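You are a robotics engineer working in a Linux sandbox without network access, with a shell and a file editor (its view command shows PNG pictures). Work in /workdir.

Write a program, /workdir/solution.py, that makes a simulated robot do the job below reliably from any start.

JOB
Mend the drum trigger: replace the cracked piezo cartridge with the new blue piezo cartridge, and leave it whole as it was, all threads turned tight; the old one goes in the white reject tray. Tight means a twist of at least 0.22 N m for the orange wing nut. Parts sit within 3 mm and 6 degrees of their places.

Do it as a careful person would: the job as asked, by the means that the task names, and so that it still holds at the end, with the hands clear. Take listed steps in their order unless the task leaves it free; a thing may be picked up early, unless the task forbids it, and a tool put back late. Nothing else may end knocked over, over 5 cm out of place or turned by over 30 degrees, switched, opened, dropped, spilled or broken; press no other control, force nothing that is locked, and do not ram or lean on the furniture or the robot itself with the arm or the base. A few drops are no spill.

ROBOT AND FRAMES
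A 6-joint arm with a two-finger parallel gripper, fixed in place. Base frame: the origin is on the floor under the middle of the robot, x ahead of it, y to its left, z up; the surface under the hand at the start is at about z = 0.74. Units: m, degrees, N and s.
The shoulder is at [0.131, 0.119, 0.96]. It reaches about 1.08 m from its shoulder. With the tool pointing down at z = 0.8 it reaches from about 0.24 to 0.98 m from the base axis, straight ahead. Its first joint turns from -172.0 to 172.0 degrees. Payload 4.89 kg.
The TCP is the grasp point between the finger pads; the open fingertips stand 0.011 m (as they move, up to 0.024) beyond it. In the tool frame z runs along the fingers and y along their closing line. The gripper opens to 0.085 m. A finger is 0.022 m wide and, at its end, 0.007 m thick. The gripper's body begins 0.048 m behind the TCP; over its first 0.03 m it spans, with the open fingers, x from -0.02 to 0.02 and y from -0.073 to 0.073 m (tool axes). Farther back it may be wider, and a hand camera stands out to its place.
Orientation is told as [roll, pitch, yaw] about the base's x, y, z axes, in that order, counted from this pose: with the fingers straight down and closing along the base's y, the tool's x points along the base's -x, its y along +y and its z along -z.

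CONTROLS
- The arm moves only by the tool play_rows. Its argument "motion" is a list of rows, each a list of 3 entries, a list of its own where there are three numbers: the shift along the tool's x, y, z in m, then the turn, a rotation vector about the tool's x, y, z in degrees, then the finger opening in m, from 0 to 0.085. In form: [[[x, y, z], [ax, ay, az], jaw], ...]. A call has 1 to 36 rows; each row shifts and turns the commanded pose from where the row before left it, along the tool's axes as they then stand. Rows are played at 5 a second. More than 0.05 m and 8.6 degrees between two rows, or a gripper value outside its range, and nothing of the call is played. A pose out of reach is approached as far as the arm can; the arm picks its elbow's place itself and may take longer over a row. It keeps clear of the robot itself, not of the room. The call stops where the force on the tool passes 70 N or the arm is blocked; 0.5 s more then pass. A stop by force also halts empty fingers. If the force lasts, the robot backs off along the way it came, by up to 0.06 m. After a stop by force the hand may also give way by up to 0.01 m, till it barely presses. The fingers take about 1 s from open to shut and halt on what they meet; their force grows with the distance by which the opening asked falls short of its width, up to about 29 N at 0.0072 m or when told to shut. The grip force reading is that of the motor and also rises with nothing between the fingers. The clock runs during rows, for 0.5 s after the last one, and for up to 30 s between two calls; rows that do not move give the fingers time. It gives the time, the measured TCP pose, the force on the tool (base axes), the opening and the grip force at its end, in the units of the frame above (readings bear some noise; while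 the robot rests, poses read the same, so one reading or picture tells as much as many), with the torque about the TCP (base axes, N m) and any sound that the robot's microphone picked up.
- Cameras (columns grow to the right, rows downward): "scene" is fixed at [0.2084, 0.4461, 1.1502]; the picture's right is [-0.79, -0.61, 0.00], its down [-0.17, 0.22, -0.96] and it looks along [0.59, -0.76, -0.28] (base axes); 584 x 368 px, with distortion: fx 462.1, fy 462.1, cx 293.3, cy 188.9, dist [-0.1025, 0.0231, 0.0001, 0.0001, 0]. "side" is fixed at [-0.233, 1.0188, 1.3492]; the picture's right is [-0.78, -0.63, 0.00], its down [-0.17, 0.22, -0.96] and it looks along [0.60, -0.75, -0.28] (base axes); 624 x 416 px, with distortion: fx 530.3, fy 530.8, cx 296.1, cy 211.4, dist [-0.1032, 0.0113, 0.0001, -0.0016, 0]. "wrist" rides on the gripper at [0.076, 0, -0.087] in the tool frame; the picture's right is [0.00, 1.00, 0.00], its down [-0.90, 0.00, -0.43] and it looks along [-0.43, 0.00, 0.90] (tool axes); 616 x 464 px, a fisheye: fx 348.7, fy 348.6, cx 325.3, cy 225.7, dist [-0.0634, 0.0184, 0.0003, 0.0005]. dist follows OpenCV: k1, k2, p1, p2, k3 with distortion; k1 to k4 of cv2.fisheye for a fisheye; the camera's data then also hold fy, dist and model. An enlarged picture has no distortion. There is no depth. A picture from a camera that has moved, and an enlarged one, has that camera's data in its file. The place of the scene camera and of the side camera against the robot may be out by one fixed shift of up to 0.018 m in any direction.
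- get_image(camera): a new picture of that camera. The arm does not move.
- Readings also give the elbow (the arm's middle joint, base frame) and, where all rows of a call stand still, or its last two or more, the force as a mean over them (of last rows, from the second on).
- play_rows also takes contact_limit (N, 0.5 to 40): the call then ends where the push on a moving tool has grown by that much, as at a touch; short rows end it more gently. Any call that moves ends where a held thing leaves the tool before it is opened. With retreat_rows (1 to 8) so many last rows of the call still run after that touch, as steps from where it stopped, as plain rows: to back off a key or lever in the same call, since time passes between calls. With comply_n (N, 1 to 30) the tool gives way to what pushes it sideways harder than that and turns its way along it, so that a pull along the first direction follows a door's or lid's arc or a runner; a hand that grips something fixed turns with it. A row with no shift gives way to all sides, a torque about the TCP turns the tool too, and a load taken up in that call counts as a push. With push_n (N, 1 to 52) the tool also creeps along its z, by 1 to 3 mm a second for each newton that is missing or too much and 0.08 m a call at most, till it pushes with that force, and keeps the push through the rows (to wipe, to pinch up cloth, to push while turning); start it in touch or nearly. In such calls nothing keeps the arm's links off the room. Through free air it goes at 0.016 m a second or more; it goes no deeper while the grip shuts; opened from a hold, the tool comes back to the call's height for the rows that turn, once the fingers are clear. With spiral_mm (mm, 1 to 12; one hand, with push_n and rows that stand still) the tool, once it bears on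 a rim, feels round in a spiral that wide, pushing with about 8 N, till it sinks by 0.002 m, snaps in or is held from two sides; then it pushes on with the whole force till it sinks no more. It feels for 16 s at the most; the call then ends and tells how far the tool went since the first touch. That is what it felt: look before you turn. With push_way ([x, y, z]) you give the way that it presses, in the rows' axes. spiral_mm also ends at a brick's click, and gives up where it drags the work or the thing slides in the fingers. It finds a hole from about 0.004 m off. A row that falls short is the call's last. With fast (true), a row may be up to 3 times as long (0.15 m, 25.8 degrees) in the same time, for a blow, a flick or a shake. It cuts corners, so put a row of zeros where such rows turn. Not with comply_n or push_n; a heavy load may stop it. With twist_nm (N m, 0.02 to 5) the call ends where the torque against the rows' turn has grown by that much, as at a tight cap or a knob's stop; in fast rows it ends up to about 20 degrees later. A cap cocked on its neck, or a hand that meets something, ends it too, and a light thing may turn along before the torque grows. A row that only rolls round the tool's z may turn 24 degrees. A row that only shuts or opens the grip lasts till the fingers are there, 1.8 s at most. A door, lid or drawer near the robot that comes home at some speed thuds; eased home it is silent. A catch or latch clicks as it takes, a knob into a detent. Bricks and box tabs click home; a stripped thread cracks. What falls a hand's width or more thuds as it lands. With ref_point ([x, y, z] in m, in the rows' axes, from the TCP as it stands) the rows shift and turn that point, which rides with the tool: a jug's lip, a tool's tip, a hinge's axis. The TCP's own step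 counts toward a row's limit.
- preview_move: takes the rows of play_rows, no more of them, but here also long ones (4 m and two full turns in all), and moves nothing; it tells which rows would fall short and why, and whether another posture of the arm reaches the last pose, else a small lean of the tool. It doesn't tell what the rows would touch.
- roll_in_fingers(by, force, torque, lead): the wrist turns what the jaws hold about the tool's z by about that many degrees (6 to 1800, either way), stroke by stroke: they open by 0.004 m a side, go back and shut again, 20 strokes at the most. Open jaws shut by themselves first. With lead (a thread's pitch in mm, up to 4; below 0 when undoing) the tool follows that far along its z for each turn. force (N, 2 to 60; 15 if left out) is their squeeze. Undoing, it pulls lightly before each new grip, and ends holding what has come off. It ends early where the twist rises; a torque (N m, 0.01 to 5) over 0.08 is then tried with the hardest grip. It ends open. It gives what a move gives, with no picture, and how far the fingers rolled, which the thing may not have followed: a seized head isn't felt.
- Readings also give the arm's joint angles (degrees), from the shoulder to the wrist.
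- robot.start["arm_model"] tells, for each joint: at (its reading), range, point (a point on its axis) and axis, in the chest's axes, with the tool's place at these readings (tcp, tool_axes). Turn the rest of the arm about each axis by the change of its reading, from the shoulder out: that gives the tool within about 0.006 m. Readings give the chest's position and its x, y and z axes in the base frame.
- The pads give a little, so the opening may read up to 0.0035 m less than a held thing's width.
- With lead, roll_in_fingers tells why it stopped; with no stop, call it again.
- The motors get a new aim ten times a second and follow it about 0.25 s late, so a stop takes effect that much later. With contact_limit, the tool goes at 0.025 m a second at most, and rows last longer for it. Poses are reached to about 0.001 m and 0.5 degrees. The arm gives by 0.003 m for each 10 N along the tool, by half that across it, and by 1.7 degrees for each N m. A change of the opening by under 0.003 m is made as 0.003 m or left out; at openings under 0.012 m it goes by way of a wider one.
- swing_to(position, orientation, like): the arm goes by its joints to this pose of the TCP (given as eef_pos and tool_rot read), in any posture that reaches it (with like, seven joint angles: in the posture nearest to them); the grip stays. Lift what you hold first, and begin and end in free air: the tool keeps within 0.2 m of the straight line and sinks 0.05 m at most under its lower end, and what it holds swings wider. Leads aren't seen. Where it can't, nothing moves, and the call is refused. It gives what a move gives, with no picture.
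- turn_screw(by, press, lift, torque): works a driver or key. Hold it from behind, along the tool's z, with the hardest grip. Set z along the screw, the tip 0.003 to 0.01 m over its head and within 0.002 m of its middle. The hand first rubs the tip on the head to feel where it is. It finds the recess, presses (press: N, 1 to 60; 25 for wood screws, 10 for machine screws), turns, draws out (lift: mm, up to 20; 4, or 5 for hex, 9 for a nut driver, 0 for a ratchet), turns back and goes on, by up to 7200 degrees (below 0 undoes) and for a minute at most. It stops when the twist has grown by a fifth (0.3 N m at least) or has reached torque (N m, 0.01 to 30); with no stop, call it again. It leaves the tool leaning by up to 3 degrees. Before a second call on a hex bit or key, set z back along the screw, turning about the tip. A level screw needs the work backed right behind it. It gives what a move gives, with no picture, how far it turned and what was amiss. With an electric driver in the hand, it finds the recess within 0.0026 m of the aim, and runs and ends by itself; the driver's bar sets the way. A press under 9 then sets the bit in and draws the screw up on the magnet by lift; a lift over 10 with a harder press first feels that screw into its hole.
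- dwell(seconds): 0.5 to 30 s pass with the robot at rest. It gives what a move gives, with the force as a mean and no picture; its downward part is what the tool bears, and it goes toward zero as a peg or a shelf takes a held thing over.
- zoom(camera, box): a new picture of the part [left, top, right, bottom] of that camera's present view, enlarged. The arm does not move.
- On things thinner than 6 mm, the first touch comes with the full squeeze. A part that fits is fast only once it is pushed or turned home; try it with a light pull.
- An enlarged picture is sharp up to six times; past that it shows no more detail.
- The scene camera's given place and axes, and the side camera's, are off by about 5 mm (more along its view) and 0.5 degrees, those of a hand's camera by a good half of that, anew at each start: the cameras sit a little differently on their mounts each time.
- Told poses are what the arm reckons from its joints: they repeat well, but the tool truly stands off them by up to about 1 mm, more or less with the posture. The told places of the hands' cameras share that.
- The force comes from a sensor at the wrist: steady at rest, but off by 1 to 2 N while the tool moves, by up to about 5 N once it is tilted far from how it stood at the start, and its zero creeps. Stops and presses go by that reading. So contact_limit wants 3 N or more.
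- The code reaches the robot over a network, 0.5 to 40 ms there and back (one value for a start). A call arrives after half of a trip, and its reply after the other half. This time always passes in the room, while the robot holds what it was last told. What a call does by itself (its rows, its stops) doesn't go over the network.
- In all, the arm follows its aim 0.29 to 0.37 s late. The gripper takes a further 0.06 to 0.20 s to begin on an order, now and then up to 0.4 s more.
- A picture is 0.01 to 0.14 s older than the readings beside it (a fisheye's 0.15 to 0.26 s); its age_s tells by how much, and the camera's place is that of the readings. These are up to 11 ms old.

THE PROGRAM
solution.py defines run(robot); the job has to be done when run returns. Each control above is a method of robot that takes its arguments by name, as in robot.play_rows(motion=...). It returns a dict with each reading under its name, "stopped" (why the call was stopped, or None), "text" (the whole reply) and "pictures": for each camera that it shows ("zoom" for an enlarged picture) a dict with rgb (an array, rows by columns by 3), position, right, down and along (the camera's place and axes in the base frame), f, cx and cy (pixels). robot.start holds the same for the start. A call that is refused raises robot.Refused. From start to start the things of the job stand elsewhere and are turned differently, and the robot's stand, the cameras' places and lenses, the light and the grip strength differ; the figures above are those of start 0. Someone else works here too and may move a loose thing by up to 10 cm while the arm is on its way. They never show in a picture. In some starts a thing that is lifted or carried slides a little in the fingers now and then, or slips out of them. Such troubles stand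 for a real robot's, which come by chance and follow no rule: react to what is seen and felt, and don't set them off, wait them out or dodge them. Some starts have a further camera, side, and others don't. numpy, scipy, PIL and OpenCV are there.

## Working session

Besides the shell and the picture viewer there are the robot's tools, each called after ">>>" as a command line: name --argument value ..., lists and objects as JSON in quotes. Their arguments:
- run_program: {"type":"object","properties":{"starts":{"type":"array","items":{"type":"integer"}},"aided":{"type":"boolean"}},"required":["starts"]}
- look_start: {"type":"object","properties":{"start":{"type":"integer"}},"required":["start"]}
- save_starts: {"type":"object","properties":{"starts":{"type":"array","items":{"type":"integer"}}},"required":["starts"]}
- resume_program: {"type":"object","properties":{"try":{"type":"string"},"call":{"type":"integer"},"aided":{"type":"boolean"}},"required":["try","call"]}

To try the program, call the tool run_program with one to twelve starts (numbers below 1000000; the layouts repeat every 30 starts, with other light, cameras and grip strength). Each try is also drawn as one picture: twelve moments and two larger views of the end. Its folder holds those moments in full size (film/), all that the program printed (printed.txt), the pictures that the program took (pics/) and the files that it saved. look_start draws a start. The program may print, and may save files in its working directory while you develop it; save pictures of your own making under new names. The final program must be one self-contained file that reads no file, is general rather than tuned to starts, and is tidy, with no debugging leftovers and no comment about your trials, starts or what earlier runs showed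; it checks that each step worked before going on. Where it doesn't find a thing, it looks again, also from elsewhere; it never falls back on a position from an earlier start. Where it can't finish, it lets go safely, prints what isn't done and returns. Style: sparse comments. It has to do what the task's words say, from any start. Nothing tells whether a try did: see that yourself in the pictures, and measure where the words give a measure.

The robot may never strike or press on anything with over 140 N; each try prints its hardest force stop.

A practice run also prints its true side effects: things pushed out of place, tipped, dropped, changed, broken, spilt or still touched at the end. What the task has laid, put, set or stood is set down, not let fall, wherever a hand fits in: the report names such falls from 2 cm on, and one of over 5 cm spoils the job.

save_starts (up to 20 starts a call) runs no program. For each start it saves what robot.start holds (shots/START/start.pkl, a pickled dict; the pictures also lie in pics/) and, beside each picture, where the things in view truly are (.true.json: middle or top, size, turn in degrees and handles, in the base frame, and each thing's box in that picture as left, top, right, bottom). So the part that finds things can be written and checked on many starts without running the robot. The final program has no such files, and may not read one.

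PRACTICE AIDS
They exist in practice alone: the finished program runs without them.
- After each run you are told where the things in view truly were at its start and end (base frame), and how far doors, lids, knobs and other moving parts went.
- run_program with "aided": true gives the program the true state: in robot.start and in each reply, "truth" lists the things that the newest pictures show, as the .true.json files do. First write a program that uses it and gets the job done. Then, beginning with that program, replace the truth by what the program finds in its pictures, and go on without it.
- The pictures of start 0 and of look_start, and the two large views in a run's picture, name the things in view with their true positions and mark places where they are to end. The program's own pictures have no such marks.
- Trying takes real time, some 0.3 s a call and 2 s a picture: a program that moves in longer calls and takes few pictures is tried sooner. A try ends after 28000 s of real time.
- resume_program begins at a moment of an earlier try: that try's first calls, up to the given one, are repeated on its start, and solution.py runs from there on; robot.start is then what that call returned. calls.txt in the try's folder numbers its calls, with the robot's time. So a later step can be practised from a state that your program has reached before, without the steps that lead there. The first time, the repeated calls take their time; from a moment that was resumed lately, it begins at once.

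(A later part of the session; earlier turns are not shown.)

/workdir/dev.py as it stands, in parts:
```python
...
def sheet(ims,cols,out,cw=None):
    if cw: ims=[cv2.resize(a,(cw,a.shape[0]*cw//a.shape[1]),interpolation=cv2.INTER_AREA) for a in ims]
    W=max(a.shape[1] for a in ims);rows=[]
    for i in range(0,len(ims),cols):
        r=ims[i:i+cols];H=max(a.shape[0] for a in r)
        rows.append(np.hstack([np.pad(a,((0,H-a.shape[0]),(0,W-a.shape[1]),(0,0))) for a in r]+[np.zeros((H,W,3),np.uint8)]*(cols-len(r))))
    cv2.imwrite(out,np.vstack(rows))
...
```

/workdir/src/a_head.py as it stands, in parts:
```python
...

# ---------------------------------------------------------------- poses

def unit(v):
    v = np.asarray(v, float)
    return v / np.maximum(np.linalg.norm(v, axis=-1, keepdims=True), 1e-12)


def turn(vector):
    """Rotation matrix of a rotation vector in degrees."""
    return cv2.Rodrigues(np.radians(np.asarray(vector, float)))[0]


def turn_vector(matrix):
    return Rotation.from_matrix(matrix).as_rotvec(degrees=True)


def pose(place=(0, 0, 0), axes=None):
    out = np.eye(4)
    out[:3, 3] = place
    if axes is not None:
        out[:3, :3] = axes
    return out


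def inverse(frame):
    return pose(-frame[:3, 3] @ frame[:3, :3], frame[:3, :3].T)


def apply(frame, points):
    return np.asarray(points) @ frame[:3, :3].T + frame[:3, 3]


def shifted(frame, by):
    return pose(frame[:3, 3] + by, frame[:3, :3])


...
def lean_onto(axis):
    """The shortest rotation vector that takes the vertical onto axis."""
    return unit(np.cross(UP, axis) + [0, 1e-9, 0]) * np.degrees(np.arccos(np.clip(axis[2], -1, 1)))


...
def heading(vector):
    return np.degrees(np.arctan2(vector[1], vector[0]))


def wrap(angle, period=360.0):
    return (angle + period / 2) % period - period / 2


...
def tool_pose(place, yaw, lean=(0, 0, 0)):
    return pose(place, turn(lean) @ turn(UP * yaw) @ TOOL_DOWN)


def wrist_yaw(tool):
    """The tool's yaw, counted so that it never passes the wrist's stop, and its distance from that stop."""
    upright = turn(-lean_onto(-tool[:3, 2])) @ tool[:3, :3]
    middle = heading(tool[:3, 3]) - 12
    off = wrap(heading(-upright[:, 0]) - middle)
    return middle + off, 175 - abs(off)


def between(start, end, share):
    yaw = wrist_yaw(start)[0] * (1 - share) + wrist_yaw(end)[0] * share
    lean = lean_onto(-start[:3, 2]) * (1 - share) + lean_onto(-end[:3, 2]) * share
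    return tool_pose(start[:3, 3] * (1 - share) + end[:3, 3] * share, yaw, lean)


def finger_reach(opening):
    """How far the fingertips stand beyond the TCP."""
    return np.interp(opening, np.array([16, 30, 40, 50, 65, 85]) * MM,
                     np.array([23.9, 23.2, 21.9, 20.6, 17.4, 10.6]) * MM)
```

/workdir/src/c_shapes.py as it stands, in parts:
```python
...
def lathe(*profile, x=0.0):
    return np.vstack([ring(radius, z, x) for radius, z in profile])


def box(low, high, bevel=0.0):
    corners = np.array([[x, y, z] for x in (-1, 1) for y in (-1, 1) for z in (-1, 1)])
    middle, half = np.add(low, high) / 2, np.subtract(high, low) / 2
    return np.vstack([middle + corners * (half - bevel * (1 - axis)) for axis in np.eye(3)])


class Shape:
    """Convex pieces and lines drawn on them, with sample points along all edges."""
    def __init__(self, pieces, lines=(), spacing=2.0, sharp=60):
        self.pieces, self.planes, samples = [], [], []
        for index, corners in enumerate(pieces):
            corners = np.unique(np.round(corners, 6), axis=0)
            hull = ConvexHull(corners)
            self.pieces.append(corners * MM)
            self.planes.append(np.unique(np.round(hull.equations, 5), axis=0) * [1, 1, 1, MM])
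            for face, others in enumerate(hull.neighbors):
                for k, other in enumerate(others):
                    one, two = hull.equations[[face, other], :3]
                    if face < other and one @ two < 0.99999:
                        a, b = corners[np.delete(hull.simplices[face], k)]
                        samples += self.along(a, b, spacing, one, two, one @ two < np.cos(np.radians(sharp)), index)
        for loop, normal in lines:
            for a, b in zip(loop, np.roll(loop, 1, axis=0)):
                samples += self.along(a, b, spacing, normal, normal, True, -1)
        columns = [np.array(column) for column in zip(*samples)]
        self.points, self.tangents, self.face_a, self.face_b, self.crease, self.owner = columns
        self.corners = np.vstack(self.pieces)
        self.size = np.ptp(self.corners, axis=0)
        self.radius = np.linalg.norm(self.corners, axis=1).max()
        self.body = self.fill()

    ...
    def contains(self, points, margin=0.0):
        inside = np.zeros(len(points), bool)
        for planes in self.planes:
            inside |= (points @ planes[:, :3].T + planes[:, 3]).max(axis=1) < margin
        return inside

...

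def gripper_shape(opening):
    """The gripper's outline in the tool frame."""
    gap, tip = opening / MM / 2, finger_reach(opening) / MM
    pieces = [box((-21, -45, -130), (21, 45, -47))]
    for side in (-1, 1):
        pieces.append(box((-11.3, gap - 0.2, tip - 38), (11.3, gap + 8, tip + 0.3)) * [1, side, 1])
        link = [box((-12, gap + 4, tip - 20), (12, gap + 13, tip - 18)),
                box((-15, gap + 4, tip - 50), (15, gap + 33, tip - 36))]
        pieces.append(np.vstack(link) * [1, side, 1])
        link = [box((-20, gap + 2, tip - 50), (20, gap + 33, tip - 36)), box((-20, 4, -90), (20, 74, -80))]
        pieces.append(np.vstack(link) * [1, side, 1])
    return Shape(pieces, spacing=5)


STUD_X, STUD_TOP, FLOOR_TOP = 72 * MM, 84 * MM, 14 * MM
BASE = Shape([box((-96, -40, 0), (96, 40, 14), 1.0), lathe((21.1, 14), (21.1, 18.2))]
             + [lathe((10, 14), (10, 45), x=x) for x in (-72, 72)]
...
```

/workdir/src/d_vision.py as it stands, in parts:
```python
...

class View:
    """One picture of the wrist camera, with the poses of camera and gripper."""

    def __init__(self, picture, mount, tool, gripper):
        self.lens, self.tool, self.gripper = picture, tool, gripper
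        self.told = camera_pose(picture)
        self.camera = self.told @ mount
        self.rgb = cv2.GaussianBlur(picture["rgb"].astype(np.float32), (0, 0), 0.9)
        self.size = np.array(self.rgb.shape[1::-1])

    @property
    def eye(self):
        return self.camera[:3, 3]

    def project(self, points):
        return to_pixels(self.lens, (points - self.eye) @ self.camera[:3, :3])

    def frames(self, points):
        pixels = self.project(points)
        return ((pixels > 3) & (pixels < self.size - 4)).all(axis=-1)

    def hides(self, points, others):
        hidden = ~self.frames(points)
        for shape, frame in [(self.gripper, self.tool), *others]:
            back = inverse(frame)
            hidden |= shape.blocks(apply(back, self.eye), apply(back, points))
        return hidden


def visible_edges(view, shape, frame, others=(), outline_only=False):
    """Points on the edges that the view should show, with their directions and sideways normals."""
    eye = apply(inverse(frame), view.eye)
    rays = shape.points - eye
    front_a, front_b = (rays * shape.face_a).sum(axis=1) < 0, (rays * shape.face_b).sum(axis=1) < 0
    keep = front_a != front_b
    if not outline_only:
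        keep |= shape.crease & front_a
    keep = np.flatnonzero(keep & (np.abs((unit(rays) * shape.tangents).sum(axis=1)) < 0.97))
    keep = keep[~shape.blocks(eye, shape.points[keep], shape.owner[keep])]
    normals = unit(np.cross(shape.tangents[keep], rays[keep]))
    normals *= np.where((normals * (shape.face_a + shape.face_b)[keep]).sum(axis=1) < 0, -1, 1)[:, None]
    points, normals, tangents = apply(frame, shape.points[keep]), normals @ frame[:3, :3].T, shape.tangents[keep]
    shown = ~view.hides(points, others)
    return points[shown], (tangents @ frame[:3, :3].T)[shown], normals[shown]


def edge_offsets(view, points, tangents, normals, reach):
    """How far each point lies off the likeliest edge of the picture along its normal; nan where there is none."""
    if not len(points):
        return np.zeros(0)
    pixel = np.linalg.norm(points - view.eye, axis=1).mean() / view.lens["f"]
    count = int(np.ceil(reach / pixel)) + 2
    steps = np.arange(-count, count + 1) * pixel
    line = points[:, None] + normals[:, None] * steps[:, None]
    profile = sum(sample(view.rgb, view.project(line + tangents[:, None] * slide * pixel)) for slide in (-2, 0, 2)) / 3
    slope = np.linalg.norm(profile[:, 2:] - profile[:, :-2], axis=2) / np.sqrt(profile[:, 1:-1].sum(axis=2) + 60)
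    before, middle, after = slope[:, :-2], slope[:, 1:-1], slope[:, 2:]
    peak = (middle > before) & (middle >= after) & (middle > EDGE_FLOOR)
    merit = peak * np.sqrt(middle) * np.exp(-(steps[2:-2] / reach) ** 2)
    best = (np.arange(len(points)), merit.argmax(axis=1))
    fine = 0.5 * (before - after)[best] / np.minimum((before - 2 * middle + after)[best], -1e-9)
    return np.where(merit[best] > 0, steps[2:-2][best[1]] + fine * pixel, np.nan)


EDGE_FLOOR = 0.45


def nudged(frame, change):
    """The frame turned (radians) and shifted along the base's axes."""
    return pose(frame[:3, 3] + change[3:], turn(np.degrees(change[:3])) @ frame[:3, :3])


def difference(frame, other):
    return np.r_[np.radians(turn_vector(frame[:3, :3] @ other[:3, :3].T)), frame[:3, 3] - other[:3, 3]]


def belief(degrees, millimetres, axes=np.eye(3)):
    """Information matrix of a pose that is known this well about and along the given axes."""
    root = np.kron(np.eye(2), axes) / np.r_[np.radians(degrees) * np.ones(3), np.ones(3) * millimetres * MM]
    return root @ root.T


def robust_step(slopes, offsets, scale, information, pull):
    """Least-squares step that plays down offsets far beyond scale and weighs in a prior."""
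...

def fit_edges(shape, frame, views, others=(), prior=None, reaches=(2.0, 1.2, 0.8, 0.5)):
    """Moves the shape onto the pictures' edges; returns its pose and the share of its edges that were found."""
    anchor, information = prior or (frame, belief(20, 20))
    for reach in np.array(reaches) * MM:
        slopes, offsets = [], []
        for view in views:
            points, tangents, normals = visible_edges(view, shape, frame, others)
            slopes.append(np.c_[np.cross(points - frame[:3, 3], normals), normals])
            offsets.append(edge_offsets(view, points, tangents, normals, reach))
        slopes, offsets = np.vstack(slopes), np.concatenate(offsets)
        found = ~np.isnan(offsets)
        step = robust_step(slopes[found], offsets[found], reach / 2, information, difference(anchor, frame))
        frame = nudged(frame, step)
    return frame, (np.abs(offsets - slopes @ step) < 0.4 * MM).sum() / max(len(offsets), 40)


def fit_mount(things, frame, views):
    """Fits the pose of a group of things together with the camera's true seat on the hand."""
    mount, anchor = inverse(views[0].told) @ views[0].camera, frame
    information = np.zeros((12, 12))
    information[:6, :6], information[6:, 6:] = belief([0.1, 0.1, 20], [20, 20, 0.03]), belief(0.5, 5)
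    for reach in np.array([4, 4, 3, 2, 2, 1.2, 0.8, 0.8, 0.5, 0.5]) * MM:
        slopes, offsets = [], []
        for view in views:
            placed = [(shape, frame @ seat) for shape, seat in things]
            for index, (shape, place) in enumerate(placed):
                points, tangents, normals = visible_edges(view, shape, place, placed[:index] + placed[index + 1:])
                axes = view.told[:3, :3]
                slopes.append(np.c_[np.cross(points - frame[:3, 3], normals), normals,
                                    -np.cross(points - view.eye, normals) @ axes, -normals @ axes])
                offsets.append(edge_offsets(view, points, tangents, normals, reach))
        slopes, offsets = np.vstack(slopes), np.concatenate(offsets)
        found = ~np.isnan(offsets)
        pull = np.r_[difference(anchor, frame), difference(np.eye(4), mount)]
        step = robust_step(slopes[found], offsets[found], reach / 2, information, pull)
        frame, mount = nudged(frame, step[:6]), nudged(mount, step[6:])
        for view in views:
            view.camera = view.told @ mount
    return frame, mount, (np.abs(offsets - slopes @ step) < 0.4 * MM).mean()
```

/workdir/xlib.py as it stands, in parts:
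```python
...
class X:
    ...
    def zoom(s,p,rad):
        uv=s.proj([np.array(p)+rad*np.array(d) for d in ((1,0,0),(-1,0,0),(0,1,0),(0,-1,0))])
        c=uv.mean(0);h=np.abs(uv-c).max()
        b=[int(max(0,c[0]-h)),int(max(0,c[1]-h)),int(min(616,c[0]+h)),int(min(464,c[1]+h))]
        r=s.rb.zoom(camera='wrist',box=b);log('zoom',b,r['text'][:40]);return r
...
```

```bash
cd /workdir; grep -l -i preview runs/*/log.txt runs/*/printed.txt runs/*/solution.py 2>/dev/null; grep -h -i -A6 preview runs/*/log.txt runs/*/printed.txt | head -20; grep -h "SLID\|LOST\|MOVED" runs/009_start3/log.txt runs/009_start4/log.txt runs/008_start2/log.txt | cut -c1-200 | head -50
```

```text
  !!SLID t 231.8 strike plate [-0.3  0.1 18.5  0. ] -> [-0.9 -0.  22.8  0. ] w 0.0439 [0.675, 0.161, 0.857]
  !!MOVED t 282.4 blue piezo cartridge [0.551, -0.206, 0.757] -> [0.574, -0.252, 0.757] 133.0 0
  !!MOVED t 284.4 blue piezo cartridge [0.574, -0.252, 0.757] -> [0.578, -0.26, 0.757] 134.0 0
  !!SLID t 288.9 blue piezo cartridge [ 55.1 -26.7  20.5   0. ] -> [ 54.5 -27.3 123.    0. ] w 0.0 [0.578, -0.26, 0.757]
  !!LOST blue piezo cartridge {'name': 'blue piezo cartridge', 'centre': [0.578, -0.26, 0.757], 'size': [0.034, 0.034, 0.017], 'yaw': 134.0, 'tilt': 0, 'foot_top_z': [0.749, 0.766]}
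  !!SLID t 342.9 strike plate [ 0.2  0.2 18.4  0. ] -> [-55.3   7.6 126.2   0. ] w 0.0151 [0.686, 0.1, 0.753]
  !!SLID t 344.9 strike plate [-55.3   7.6 126.2   0. ] -> [-245.7   36.3  123.     0. ] w 0.0 [0.686, 0.1, 0.753]
  !!LOST strike plate {'name': 'strike plate', 'centre': [0.686, 0.1, 0.753], 'size': [0.18, 0.044, 0.008], 'yaw': -89.0, 'tilt': 0, 'foot_top_z': [0.749, 0.757]}
  !!SLID t 361.5 strike plate [-0.6 -0.4 18.7  0. ] -> [-45.2  64.1 114.9 173. ] w 0.0104 [0.651, -0.043, 0.765]
  !!SLID t 362.7 strike plate [-45.2  64.1 114.9 173. ] -> [-92.7 128.  109.6 173. ] w 0.0 [0.651, -0.043, 0.765]
  !!LOST strike plate {'name': 'strike plate', 'centre': [0.651, -0.043, 0.765], 'size': [0.18, 0.044, 0.008], 'yaw': -95.0, 'tilt': 173, 'foot_top_z': [0.749, 0.78]}
  !!SLID t 207.0 black rubber pad [-1.   0.3 18.   0. ] -> [-1.1  1.  20.5  0. ] w 0.0343 [0.763, 0.06, 0.859]
  !!SLID t 326.1 yellow cushion cap [ 0.5  0.5 17.6  1. ] -> [-1.000e-01  8.000e-01  1.225e+02  0.000e+00] w 0.0293 [0.644, 0.28, 0.758]
  !!SLID t 328.6 yellow cushion cap [-1.000e-01  8.000e-01  1.225e+02  0.000e+00] -> [-219.9  120.2  122.4    0. ] w 0.0 [0.644, 0.28, 0.758]
  !!LOST yellow cushion cap {'name': 'yellow cushion cap', 'centre': [0.644, 0.28, 0.758], 'size': [0.044, 0.044, 0.018], 'yaw': -79.0, 'tilt': 0, 'foot_top_z': [0.749, 0.767]}
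  !!MOVED t 335.9 yellow cushion cap [0.644, 0.28, 0.758] -> [0.642, 0.316, 0.759] -78.0 1
  !!MOVED t 338.1 yellow cushion cap [0.642, 0.316, 0.759] -> [0.642, 0.358, 0.758] -81.0 0
  !!SLID t 342.7 yellow cushion cap [-78.2   2.4  16.6   0. ] -> [-78.4   1.9 121.5   0. ] w 0.0 [0.642, 0.358, 0.758]
  !!LOST yellow cushion cap {'name': 'yellow cushion cap', 'centre': [0.642, 0.358, 0.758], 'size': [0.044, 0.044, 0.018], 'yaw': -81.0, 'tilt': 0, 'foot_top_z': [0.749, 0.767]}
  !!SLID t 376.8 strike plate [-0.5  0.7 18.7  0. ] -> [-0.3  1.1 72.   0. ] w 0.0264 [0.725, 0.31, 0.753]
  !!SLID t 379.2 strike plate [-0.3  1.1 72.   0. ] -> [-249.4   39.6  127.9    0. ] w 0.0 [0.725, 0.31, 0.753]
  !!LOST strike plate {'name': 'strike plate', 'centre': [0.725, 0.31, 0.753], 'size': [0.18, 0.044, 0.008], 'yaw': -89.0, 'tilt': 0, 'foot_top_z': [0.749, 0.757]}
  !!MOVED t 285.6 blue piezo cartridge [0.578, -0.188, 0.755] -> [0.558, -0.111, 0.749] -113.0 2
  !!MOVED t 287.7 blue piezo cartridge [0.558, -0.111, 0.749] -> [0.557, -0.106, 0.748] -115.0 0
  !!SLID t 292.3 blue piezo cartridge [21.5 82.2 27.7  0. ] -> [ 21.   82.4 131.3   0. ] w 0.0 [0.557, -0.106, 0.748]
  !!LOST blue piezo cartridge {'name': 'blue piezo cartridge', 'centre': [0.557, -0.106, 0.748], 'size': [0.034, 0.034, 0.017], 'yaw': -115.0, 'tilt': 0, 'foot_top_z': [0.74, 0.757]}
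  !!MOVED t 494.1 blue piezo cartridge [0.765, 0.01, 0.771] -> [0.752, 0.01, 0.771] -126.0 0
  !!MOVED t 494.1 yellow cushion cap [0.765, 0.01, 0.784] -> [0.752, 0.01, 0.784] -101.0 0
  !!MOVED t 494.1 strike plate [0.765, 0.011, 0.798] -> [0.753, 0.011, 0.798] -101.0 0
  !!MOVED t 494.1 black rubber pad [0.766, 0.01, 0.809] -> [0.753, 0.009, 0.809] -101.0 0
  !!MOVED t 494.1 trigger base [0.765, 0.01, 0.791] -> [0.753, 0.01, 0.791] -101.0 0
  !!SLID t 508.3 nut1 [-42.4 -40.2  91.9   0. ] -> [-41.5 -40.4 196.5   0. ] w 0.0 [0.679, 0.151, 0.758]
  !!LOST nut1 {'name': 'orange wing nut', 'centre': [0.679, 0.151, 0.758], 'size': [0.036, 0.016, 0.018], 'yaw': -115.0, 'tilt': 0, 'foot_top_z': [0.749, 0.767]}
  !!SLID t 521.3 nut1 [-42.6 -39.8  91.8   0. ] -> [-42.1 -39.7 197.1   0. ] w 0.0 [0.679, 0.151, 0.758]
  !!LOST nut1 {'name': 'orange wing nut', 'centre': [0.679, 0.151, 0.758], 'size': [0.036, 0.016, 0.018], 'yaw': -115.0, 'tilt': 0, 'foot_top_z': [0.749, 0.767]}
  !!SLID t 534.6 nut1 [-41.9 -39.8  92.7   0. ] -> [-41.4 -39.7 196.9   0. ] w 0.0 [0.679, 0.151, 0.758]
  !!LOST nut1 {'name': 'orange wing nut', 'centre': [0.679, 0.151, 0.758], 'size': [0.036, 0.016, 0.018], 'yaw': -115.0, 'tilt': 0, 'foot_top_z': [0.749, 0.767]}
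```

```bash
cd /workdir; cat > src/a_head.py.new <<'E'
"""Replaces the cracked piezo cartridge of a drum trigger, guided by the wrist camera and by touch."""
from collections import namedtuple
from functools import cached_property, lru_cache

import cv2
import numpy as np
from scipy.optimize import minimize
from scipy.spatial import ConvexHull
from scipy.spatial.transform import Rotation

MM = 0.001
UP = np.array([0.0, 0.0, 1.0])
TOOL_DOWN = np.diag([-1.0, 1.0, -1.0])
TABLE_GUESS = 0.74


class Setback(Exception):
    """A step went wrong and may be tried again."""


class Slipped(Setback):
    """The held part has left the fingers."""


E
python3 - <<'E'
s=open('/workdir/src/a_head.py').read()
s=open('/workdir/src/a_head.py.new').read()+s[s.index('# ------'):]
s=s.replace('''def wrist_yaw(tool):
    """The tool's yaw, counted so that it never passes the wrist's stop, and its distance from that stop."""
    upright = turn(-lean_onto(-tool[:3, 2])) @ tool[:3, :3]
    middle = heading(tool[:3, 3]) - 12
    off = wrap(heading(-upright[:, 0]) - middle)
    return middle + off, 175 - abs(off)
''','''def lean_of(tool):
    return lean_onto(-tool[:3, 2])


def backed(tool, distance):
    return shifted(tool, -distance * tool[:3, 2])


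def middle_yaw(place):
    """The tool's yaw over this place when the last joint stands in the middle of its range."""
    return heading(place) - 12


def wrist_yaw(tool):
    """The tool's yaw, counted so that it never passes the last joint's stop."""
    upright, middle = turn(-lean_of(tool)) @ tool[:3, :3], middle_yaw(tool[:3, 3])
    return middle + wrap(heading(-upright[:, 0]) - middle)
''').replace("wrist_yaw(start)[0]","wrist_yaw(start)").replace("wrist_yaw(end)[0]","wrist_yaw(end)").replace("lean_onto(-start[:3, 2])","lean_of(start)").replace("lean_onto(-end[:3, 2])","lean_of(end)")
s=s.replace('''def unit(v):''','''def length(v):
    return np.linalg.norm(v)


def unit(v):''')
open('/workdir/src/a_head.py','w').write(s)
E
rm src/a_head.py.new
cat > src/b_arm.py <<'E'
# ---------------------------------------------------------------- arm

def rows_through(start, waypoints):
    """Rows of play_rows for absolute waypoints, and the pose at which these rounded rows end."""
    rows = []
    for goal, jaw in waypoints:
        move = inverse(start) @ goal
        shift, spin = np.round(move[:3, 3], 4), np.round(turn_vector(move[:3, :3]), 1)
        rows.append([shift.tolist(), spin.tolist(), round(float(jaw), 4)])
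        start = start @ pose(shift, turn(spin))
    return rows, start


def stations(start, end, step, degrees=7.5):
    angle = length(lean_of(end) - lean_of(start)) + abs(wrist_yaw(end) - wrist_yaw(start))
    count = int(np.ceil(max(1, length(end[:3, 3] - start[:3, 3]) / step, angle / degrees) - 1e-6))
    return [between(start, end, (i + 1) / count) for i in range(count)]


class Arm:
    """Moves the tool to absolute poses and keeps track of the commanded one."""

    def __init__(self, robot):
        self.robot = robot
        self.state = robot.start
        self.aim = self.tool
        self.jaw = min(self.width, WIDEST)
        self.load_width = None

    @property
    def tool(self):
        axes = Rotation.from_euler("xyz", self.state["tool_rot"], degrees=True).as_matrix()
        return pose(self.state["eef_pos"], axes @ TOOL_DOWN)

    @property
    def width(self):
        return self.state["width"]

    def play(self, waypoints, **limits):
        """Plays the waypoints; returns why the arm stopped short of the last one, or None."""
        for first in range(0, len(waypoints), 36):
            rows, end = rows_through(self.aim, waypoints[first:first + 36])
            self.state = self.robot.play_rows(motion=rows, **limits)
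            self.jaw = rows[-1][2]
            stop = self.state["stopped"] or ("out of reach" if "out of reach" in self.state["text"] else None)
            self.aim = self.tool if stop or "push_n" in limits else end
            if self.load_width and (self.width < self.load_width - 4 * MM or "left the tool" in str(stop)):
                raise Slipped("it slipped out of the fingers")
            if stop:
                return stop
        return None

    def move(self, *goals, step=0.03, rest=0, **limits):
        poses = [self.aim]
        for goal in goals:
            poses += stations(poses[-1], goal, step)
        return self.play([(tool, self.jaw) for tool in poses[1:] + poses[-1:] * rest], **limits)

    def go(self, *goals, **options):
        """A move that has to arrive."""
        stop = self.move(*goals, **options)
        if stop:
            raise Setback("the hand did not arrive: " + stop)

    def roll(self, degrees, rise=0.0, **limits):
        """Turns the tool about its own axis, counted like yaw."""
        count = max(1, int(np.ceil(abs(degrees) / 22.6)))
        steps = [pose(-UP * rise * share, turn(-UP * degrees * share)) for share in np.arange(1, count + 1) / count]
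        return self.play([(self.aim @ step, self.jaw) for step in steps], **limits)

    def set_jaw(self, jaw):
        if abs(jaw - self.jaw) > 0.1 * MM:
            self.play([(self.aim, jaw)])

    def settle(self, goal, within=0.45 * MM, **limits):
        """Goes to goal and takes out most of the error that the joints leave."""
        self.go(goal, step=0.01, rest=2, **limits)
        for _ in range(3):
            miss = goal[:3, 3] - self.tool[:3, 3]
            if length(miss[:2]) < within:
                break
            self.go(shifted(self.aim, 0.7 * miss * [1, 1, 0]), rest=2, **limits)

    def twist(self):
        """The torque about the vertical at rest, as a mean of several readings."""
        readings = []
        for _ in range(5):
            self.state = self.robot.dwell(seconds=0.5)
            readings.append(self.state["wrist_torque"][2])
        return np.mean(readings)

    def reaches(self, goal):
        if abs(wrist_yaw(goal) - middle_yaw(goal[:3, 3])) > WRIST_RANGE:
            return False
        rows, _ = rows_through(self.aim, [(tool, self.jaw) for tool in stations(self.aim, goal, 0.1, 30)])
        return "short" not in self.robot.preview_move(motion=rows)["text"]


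E
python3 - <<'E'
s=open('/workdir/src/a_head.py').read()
s=s.replace("TABLE_GUESS = 0.74\n","TABLE_GUESS = 0.74\nWIDEST = 0.085\nWRIST_RANGE = 160\n")
open('/workdir/src/a_head.py','w').write(s)
E
cat > exp2.py <<'E'
import pickle
def run(robot):
    L=open('log.txt','w');arm=Arm(robot);D=[]
    for g in (tool_pose([.6,-.1,.9],30),tool_pose([1.05,-.1,.8],30),tool_pose([.9,-.35,.78],90),tool_pose([.6,-.1,.78],0,[0,-60,0]),tool_pose([.6,-.1,.78],0,[0,60,0]),tool_pose([.6,.1,.78],90,[60,0,0]),tool_pose([.6,.1,.78],-90,[-60,0,0]),tool_pose([.3,.0,.78],0,[0,-60,0])):
        rows,_=rows_through(arm.aim,[(t,.085) for t in stations(arm.aim,g,.1,30)]);r=robot.preview_move(motion=rows);print(list(r),r['stopped'],r['text'],file=L)
    arm.go(tool_pose([.65,.1,.9],0),rest=2)
    for j in (.085,.064,.044,.034,.016,0):
        arm.set_jaw(j);arm.go(arm.aim,rest=2);D.append((robot.get_image(camera='wrist'),robot.zoom(camera='wrist',box=[170,150,480,460]),arm.state))
    for b in ([0,0,616,464],[-20,-20,300,300],[100.5,100.5,500.5,200]):
        try: r=robot.zoom(camera='wrist',box=b);p=r['pictures']['zoom'];print(b,p['rgb'].shape,p['f'],p['cx'],p['cy'],r['text'][:200],file=L)
        except robot.Refused as e: print(b,'refused',e,file=L)
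    arm.roll(180,.0005);print(arm.state['text'],file=L);arm.roll(100);print(arm.state['stopped'],arm.state['text'],file=L)
    arm.roll(-100);print(arm.state['stopped'],arm.state['text'],file=L)
    print(robot.dwell(seconds=.5)['text'],file=L)
    pickle.dump(D,open('D.pkl','wb'))
E
cat src/a_head.py src/b_arm.py exp2.py > solution.py
```

```text
(no output)
```

>>> run_program --starts '[0]'

```text
start 0: the program ran to its end; ended at 24 s after 39 calls; force stops 0; side effects: none; picture: runs/011_start0/film.png
truly, at the start (base frame, m): blue piezo cartridge middle [0.605, -0.114, 0.757], turned 25.0 degrees; yellow cushion cap middle [0.765, -0.09, 0.784], turned -90.0 degrees; strike plate middle [0.765, -0.09, 0.798], turned -90.0 degrees; black rubber pad middle [0.765, -0.09, 0.809], turned -90.0 degrees; orange wing nut middle [0.765, -0.018, 0.825], turned -90.0 degrees; orange wing nut middle [0.766, -0.162, 0.825], turned -90.0 degrees; cracked piezo cartridge middle [0.765, -0.09, 0.771], turned -90.0 degrees; scrap top [0.795, -0.315, 0.753], turned -90.0 degrees; trigger base middle [0.765, -0.09, 0.791], turned -90.0 degrees; repair board middle [0.735, -0.09, 0.744], turned -90.0 degrees; white reject tray middle [0.795, -0.315, 0.76], turned -90.0 degrees
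truly, at the end (base frame, m): blue piezo cartridge middle [0.605, -0.114, 0.757], turned 25.0 degrees; yellow cushion cap middle [0.765, -0.09, 0.784], turned -90.0 degrees; strike plate middle [0.765, -0.09, 0.798], turned -90.0 degrees; black rubber pad middle [0.765, -0.09, 0.809], turned -90.0 degrees; orange wing nut middle [0.765, -0.018, 0.825], turned -90.0 degrees; orange wing nut middle [0.766, -0.162, 0.825], turned -90.0 degrees; cracked piezo cartridge middle [0.765, -0.09, 0.771], turned -90.0 degrees; scrap top [0.795, -0.315, 0.753], turned -90.0 degrees; repair board middle [0.735, -0.09, 0.744], turned -90.0 degrees; trigger base middle [0.765, -0.09, 0.791], turned -90.0 degrees; nine-volt battery middle [0.748, 0.18, 0.548], turned -93.0 degrees; teal jack coupler middle [0.748, 0.24, 0.542], turned -84.0 degrees; purple buffer amplifier middle [0.748, 0.3, 0.543], turned -92.0 degrees
```

```bash
cd /workdir; cat runs/011_start0/log.txt | cut -c1-420
```

```text
['stopped', 'text', 'every row is in reach', 'pictures'] None every row is in reach
['stopped', 'text', 'would fall short', 'pictures'] None would fall short: row 5, 6 (row 5: joint 3 at its end (1 is at the shoulder); short by 0.007 m and 0.0 degrees; no clear posture reaches the last pose from here)
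['stopped', 'text', 'every row is in reach', 'pictures'] None every row is in reach
['stopped', 'text', 'every row is in reach', 'pictures'] None every row is in reach
['stopped', 'text', 'every row is in reach', 'pictures'] None every row is in reach
['stopped', 'text', 'every row is in reach', 'pictures'] None every row is in reach
['stopped', 'text', 'every row is in reach', 'pictures'] None every row is in reach
['stopped', 'text', 'would fall short', 'pictures'] None would fall short: row 3, 4, 5 (row 3: the arm would meet the robot's body; short by 0.006 m and 1.0 degrees; no clear posture reaches the last pose from here)
[0, 0, 616, 464] (616, 616, 3) 143.6 307.8 307.8 0.41 times; it has an f, cx and cy of its own
[-20, -20, 300, 300] refused -20 is not a number from 0 to 616
[100.5, 100.5, 500.5, 200] (616, 616, 3) 431.6 358.9 423.9 1.24 times; it has an f, cx and cy of its own
time: 20.7
eef_pos: [0.6506, 0.1003, 0.8999]
tool_rot: [0.2, -0.2, 172.0]
force: [0.2, -0.3, 0.2]
wrist_torque: [0.05, 0.02, 0.02]
width: 0.0
grip_force: 21.6
joint angles: [-3.2, 21.5, 0.0, 101.4, 122.8, 90.2, -175.3]
elbow: [0.2159, -0.0019, 1.3551]
out of reach, approached as far as the arm can: row 8 (row 8: joint 6 at its end (1 is at the shoulder); short by 0.001 m and 8.0 degrees)
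joints allow a turn about the tool's z of: [350.0, 0.0]
chest position: [-0.0001, -0.0001, 0.9603]
chest axes: [[1.0, 0.0, 0.0], [0.0, 1.0, 0.0], [0.0, 0.0, 1.0]]
None time: 21.5
eef_pos: [0.6501, 0.1011, 0.8997]
tool_rot: [0.2, -0.2, 172.1]
force: [0.0, -0.7, 0.8]
wrist_torque: [0.11, -0.03, 0.01]
width: 0.0
grip_force: 21.5
joint angles: [-3.1, 21.5, 0.0, 101.5, 122.8, 90.2, -175.2]
elbow: [0.2159, -0.002, 1.3561]
out of reach, approached as far as the arm can: row 1 (row 1: joint 6 at its end (1 is at the shoulder); short by 0.001 m and 20.0 degrees)
joints allow a turn about the tool's z of: [350.0, 0.0]
chest position: [-0.0001, -0.0001, 0.9603]
chest axes: [[1.0, 0.0, 0.0], [0.0, 1.0, 0.0], [0.0, 0.0, 1.0]]
None time: 23.2
eef_pos: [0.6501, 0.101, 0.8998]
tool_rot: [0.2, 0.3, 72.0]
force: [-0.2, -0.1, 0.5]
wrist_torque: [0.02, -0.03, 0.01]
width: 0.0
grip_force: 21.8
joint angles: [-3.1, 21.5, 0.0, 101.4, 122.6, 90.3, -75.1]
elbow: [0.2159, -0.0009, 1.3549]
joints allow a turn about the tool's z of: [250.0, -100.0]
chest position: [-0.0001, -0.0001, 0.9603]
chest axes: [[1.0, 0.0, 0.0], [0.0, 1.0, 0.0], [0.0, 0.0, 1.0]]
time: 24.2
eef_pos: [0.6501, 0.1009, 0.8997]
tool_rot: [0.2, 0.3, 72.1]
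force: [0.3, -0.2, 0.3]
mean force: [0.1, -0.31, 0.29]
wrist_torque: [0.04, 0.04, 0.01]
width: 0.0
grip_force: 21.9
joint angles: [-3.1, 21.5, 0.0, 101.4, 122.6, 90.2, -75.3]
elbow: [0.2159, -0.0009, 1.3549]
chest position: [-0.0001, -0.0001, 0.9603]
chest axes: [[1.0, 0.0, 0.0], [0.0, 1.0, 0.0], [0.0, 0.0, 1.0]]
```

```bash
cd /workdir; sed -i 's/return "short" not in self.robot.preview_move(motion=rows)\["text"\]/return "would fall short" not in self.robot.preview_move(motion=rows)/' src/b_arm.py; cat > t5.py <<'E'
exec(open('dev.py').read())
D=pickle.load(open('runs/011_start0/D.pkl','rb'));ims=[]
def tool(st): return pose(st['eef_pos'],Rotation.from_euler('xyz',st['tool_rot'],degrees=True).as_matrix()@TOOL_DOWN)
M=pose([-.0002,-.0012,.004],turn([0,0,0]))
for a,z,st in D:
    G=gripper_shape(st['width']);v=View(a['pictures']['wrist'],M,tool(st),G);im=v.lens['rgb'][...,::-1].copy()
    im=(255*(im/255.)**.6).astype(np.uint8)
    for i in range(len(G.pieces)):
        p=v.project(apply(v.tool,np.vstack([G.pieces[i],G.points[G.owner==i]])));cv2.polylines(im,[cv2.convexHull(p.astype(np.int32))],True,(0,0,255),1)
    ims.append(im[160:])
sheet(ims,3,'v/m.png')
E
python3 t5.py
```

```text
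(no output)
```

View /workdir/v/m.png

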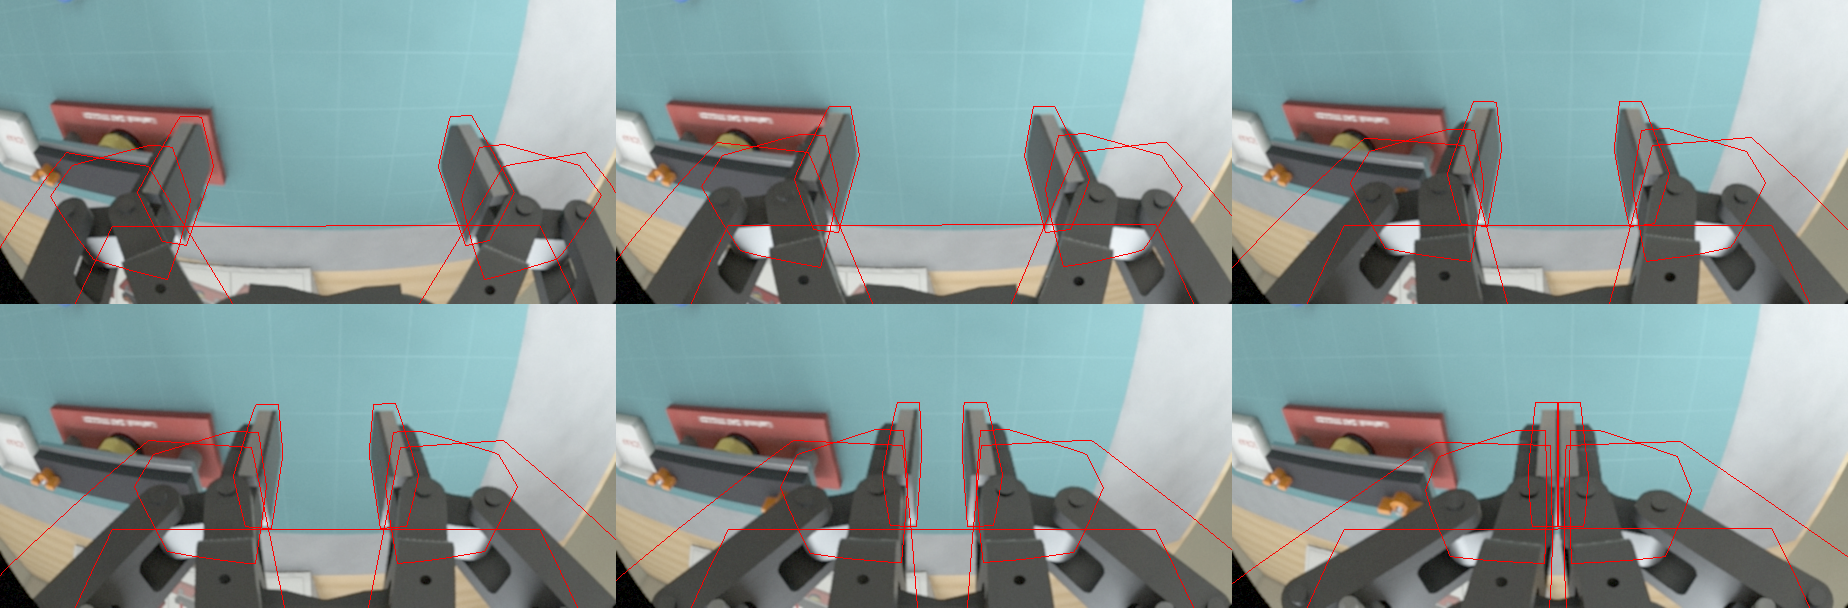

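```bash
cd /workdir; python3 - <<'E'
s=open('src/c_shapes.py').read()
i=s.index('def gripper_shape');j=s.index('STUD_X, STUD_TOP')
s=s[:i]+'''@lru_cache(maxsize=None)
def gripper_at(millimetres):
    gap, tip = millimetres / 2, finger_reach(millimetres * MM) / MM
    finger = [box((-11.2, gap - 0.2, tip - 38), (11.2, gap + 7.5, tip)),
              box((-8, gap + 6, tip - 45), (8, gap + 12, tip - 6)),
              box((-14, gap + 2, tip - 60), (14, gap + 35, tip - 41)),
              np.vstack([box((-20, gap + 1, tip - 60), (20, gap + 30, tip - 52)),
                         box((-20, 3, -90), (20, 55 + gap / 2, -70))])]
    pieces = [piece * [1, side, 1] for piece in finger for side in (-1, 1)]
    return Shape(pieces + [box((-21, -40, -90), (21, 40, -50))], spacing=4)


def gripper_shape(opening):
    """The gripper's outline in the tool frame."""
    return gripper_at(round(max(opening, 0) / MM))


def hand_points(opening):
    return np.vstack([gripper_shape(opening).body, WRIST.body])


WRIST = Shape([box((20, -25, -130), (98, 25, -72)), lathe((40, -80), (48, -130), (60, -260))], spacing=8)
'''+s[j:]
s=s.replace('''        self.corners = np.vstack(self.pieces)
''','''        self.frames = [np.vstack([piece, self.points[self.owner == i]]) for i, piece in enumerate(self.pieces)]
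        self.corners = np.vstack(self.pieces)
''').replace('self.frames','self.wires')
s=s.replace("        self.radius = np.linalg.norm(self.corners, axis=1).max()\n","        self.middle = self.corners.min(axis=0) + self.size / 2\n        self.radius = np.linalg.norm(self.corners - self.middle, axis=1).max()\n")
s=s.replace("STUD_X, STUD_TOP, FLOOR_TOP = 72 * MM, 84 * MM, 14 * MM\n","")
open('src/c_shapes.py','w').write(s)

s=open('src/d_vision.py').read()
s=s.replace('''    def hides(self, points, others):''','''    def cover(self, pieces, frame, shrink=1):
        """The pixels that these convex pieces cover."""
        mask = np.zeros(self.size[::-1] // shrink, np.uint8)
        for piece in pieces:
            pixels = (self.project(apply(frame, piece)) + 0.5) / shrink - 0.5
            cv2.fillConvexPoly(mask, cv2.convexHull((pixels * 8).astype(np.int32)), 1, shift=3)
        return mask.view(bool)

    @cached_property
    def blind(self):
        return self.cover(self.gripper.wires, self.tool)

    @cached_property
    def colours(self):
        hue, vivid, light = cv2.split(cv2.cvtColor(self.rgb / 255, cv2.COLOR_RGB2HSV))

        def band(low, high, least):
            return ((hue - low) % 360 < high - low) & (vivid > least) & (vivid * light > 0.03) & ~self.blind

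        masks = {"teal": band(155, 203, 0.19), "red": band(-20, 12, 0.3), "orange": band(13, 43, 0.42),
                 "yellow": hulls(band(44, 85, 0.17)), "blue": hulls(band(208, 250, 0.36))}
        masks["grey"] = ~masks["teal"] & ((vivid < 0.3) | (vivid * light < 0.03))
        return masks

    def hides(self, points, others):''')
s=s.replace('''class View:''','''def hulls(mask):
    """Fills the convex hull of each patch, which takes in labels and glare."""
    solid = cv2.morphologyEx(mask.view(np.uint8), cv2.MORPH_OPEN, np.ones((3, 3), np.uint8))
    for contour in cv2.findContours(solid, cv2.RETR_EXTERNAL, cv2.CHAIN_APPROX_SIMPLE)[0]:
        cv2.fillConvexPoly(solid, cv2.convexHull(contour), 1)
    return solid.view(bool)


class View:''')
s=s.replace('''def visible_edges(view, shape, frame, others=(), outline_only=False):''','''def visible_edges(view, shape, frame, others=()):''').replace('''    keep = front_a != front_b
    if not outline_only:
        keep |= shape.crease & front_a
''','''    keep = (front_a != front_b) | (shape.crease & front_a)
''')
s=s.replace("(middle > EDGE_FLOOR)","(middle > 0.45)").replace("EDGE_FLOOR = 0.45\n\n\n","")
i=s.index('def fit_edges');j=s.index('def fit_mount')
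s=s[:i]+'''Fit = namedtuple("Fit", "pose support tally")


def fit_edges(shape, frame, views, others=(), prior=None, reaches=(2.0, 1.2, 0.8, 0.5)):
    """Moves the shape onto the pictures' edges.

    Support is the share of edges found, along the shape's x or y, whichever is less;
    tally counts the edge points found against those missed."""
    anchor, information = prior or (frame, belief(20, 20))
    for reach in np.array(reaches) * MM:
        slopes, offsets = [], []
        for view in views:
            points, tangents, normals = visible_edges(view, shape, frame, others)
            slopes.append(np.c_[np.cross(points - frame[:3, 3], normals), normals])
            offsets.append(edge_offsets(view, points, tangents, normals, reach))
        slopes, offsets = np.vstack(slopes), np.concatenate(offsets)
        found = ~np.isnan(offsets)
        step = robust_step(slopes[found], offsets[found], reach / 2, information, difference(anchor, frame))
        frame = nudged(frame, step)
    hits = np.abs(offsets - slopes @ step) < 0.45 * MM
    weights = (slopes[:, 3:] @ frame[:3, :2]) ** 2
    return Fit(frame, (hits @ weights / np.maximum(weights.sum(axis=0), 6)).min(), 2 * hits.sum() - len(hits))


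'''+s[j:]
open('src/d_vision.py','w').write(s)
E
cat > src/e_outline.py <<'E'
ATTITUDES = [turn(UP * yaw) @ turn([0, pitch, 0]) @ turn([roll, 0, 0])
             for roll in (0, 30, 60, 90, 135, 180) for pitch in (0, -20, 20) for yaw in range(0, 360, 15)]
FLAT = ATTITUDES[:12]


class Outline:
    """Fits a shape to maps that tell, pixel by pixel, how much the colour speaks for it."""

    SHRINK = 3

    def __init__(self, shape, views, maps):
        self.shape, self.views = shape, views
        self.maps = [cv2.resize(votes, tuple(view.size // self.SHRINK), interpolation=cv2.INTER_AREA)
                     for view, votes in zip(views, maps)]

    def score(self, frame):
        """About 1 where the shape covers pixels of its own colour only."""
        votes = [votes[view.cover(self.shape.pieces, frame, self.SHRINK)].sum()
                 * (length(view.eye - frame[:3, 3]) * self.SHRINK / view.lens["f"]) ** 2
                 for view, votes in zip(self.views, self.maps)]
        return np.mean(votes) / self.shape.size[:2].prod()

    def improve(self, frame, free, size, tries):
        scale = np.r_[np.ones(3) * min(size / self.shape.radius, 0.35), np.ones(3) * size]
        basis = np.diag(scale)[:, free]
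        simplex = np.vstack([np.zeros(len(free)), np.eye(len(free))])
        best = minimize(lambda x: -self.score(nudged(frame, basis @ x)), simplex[0], method="Nelder-Mead",
                        options={"initial_simplex": simplex, "maxfev": tries, "xatol": 0.03, "fatol": 1})
        return nudged(frame, basis @ best.x)

    def best_poses(self, starts, free):
        """Narrows the starting poses down to a few well-fitting ones."""
        size = 2 * MM + self.shape.radius / 7
        for count, shrink, tries in ((14, 1, 14), (6, 0.6, 24), (3, 0.3, 30)):
            starts = distinct(self.shape, sorted(starts, key=self.score, reverse=True))[:count]
            starts = [self.improve(frame, free, size * shrink, tries * len(free)) for frame in starts]
        return sorted(starts, key=self.score, reverse=True)


def distinct(shape, frames, limit=14):
    """Leaves out poses in which the shape takes up the same room as in an earlier one."""
    kept = []
    for frame in frames:
        corners = apply(frame, shape.corners)
        if len(kept) < limit and not any(shape.contains(apply(inverse(other), corners), 1 * MM).all() for other in kept):
            kept.append(frame)
    return kept


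def crossing(views, maps, guess):
    """Where the sight lines through the patches nearest to the guess meet; None without such patches."""
    normal, total, count = np.eye(3) * 1e-3, guess * 1e-3, 0
    for view, votes in zip(views, maps):
        _, _, stats, centres = cv2.connectedComponentsWithStats((votes > 0.5).view(np.uint8))
        weights = stats[1:, 4] * np.exp(-((centres[1:] - view.project(guess)) ** 2).sum(axis=1) / 150 ** 2)
        if len(weights) and weights.max() > 100:
            weights = weights * (weights > 0.25 * weights.max())
            pixel = weights @ centres[1:] / weights.sum()
            ray = view.camera[:3, :3] @ unit([*(pixel - [view.lens["cx"], view.lens["cy"]]), view.lens["f"]])
            across = np.eye(3) - np.outer(ray, ray)
            normal, total, count = normal + across, total + across @ view.eye, count + 1
    return np.linalg.solve(normal, total) if count else None


E
python3 t5.py
```

```text
(no output)
```

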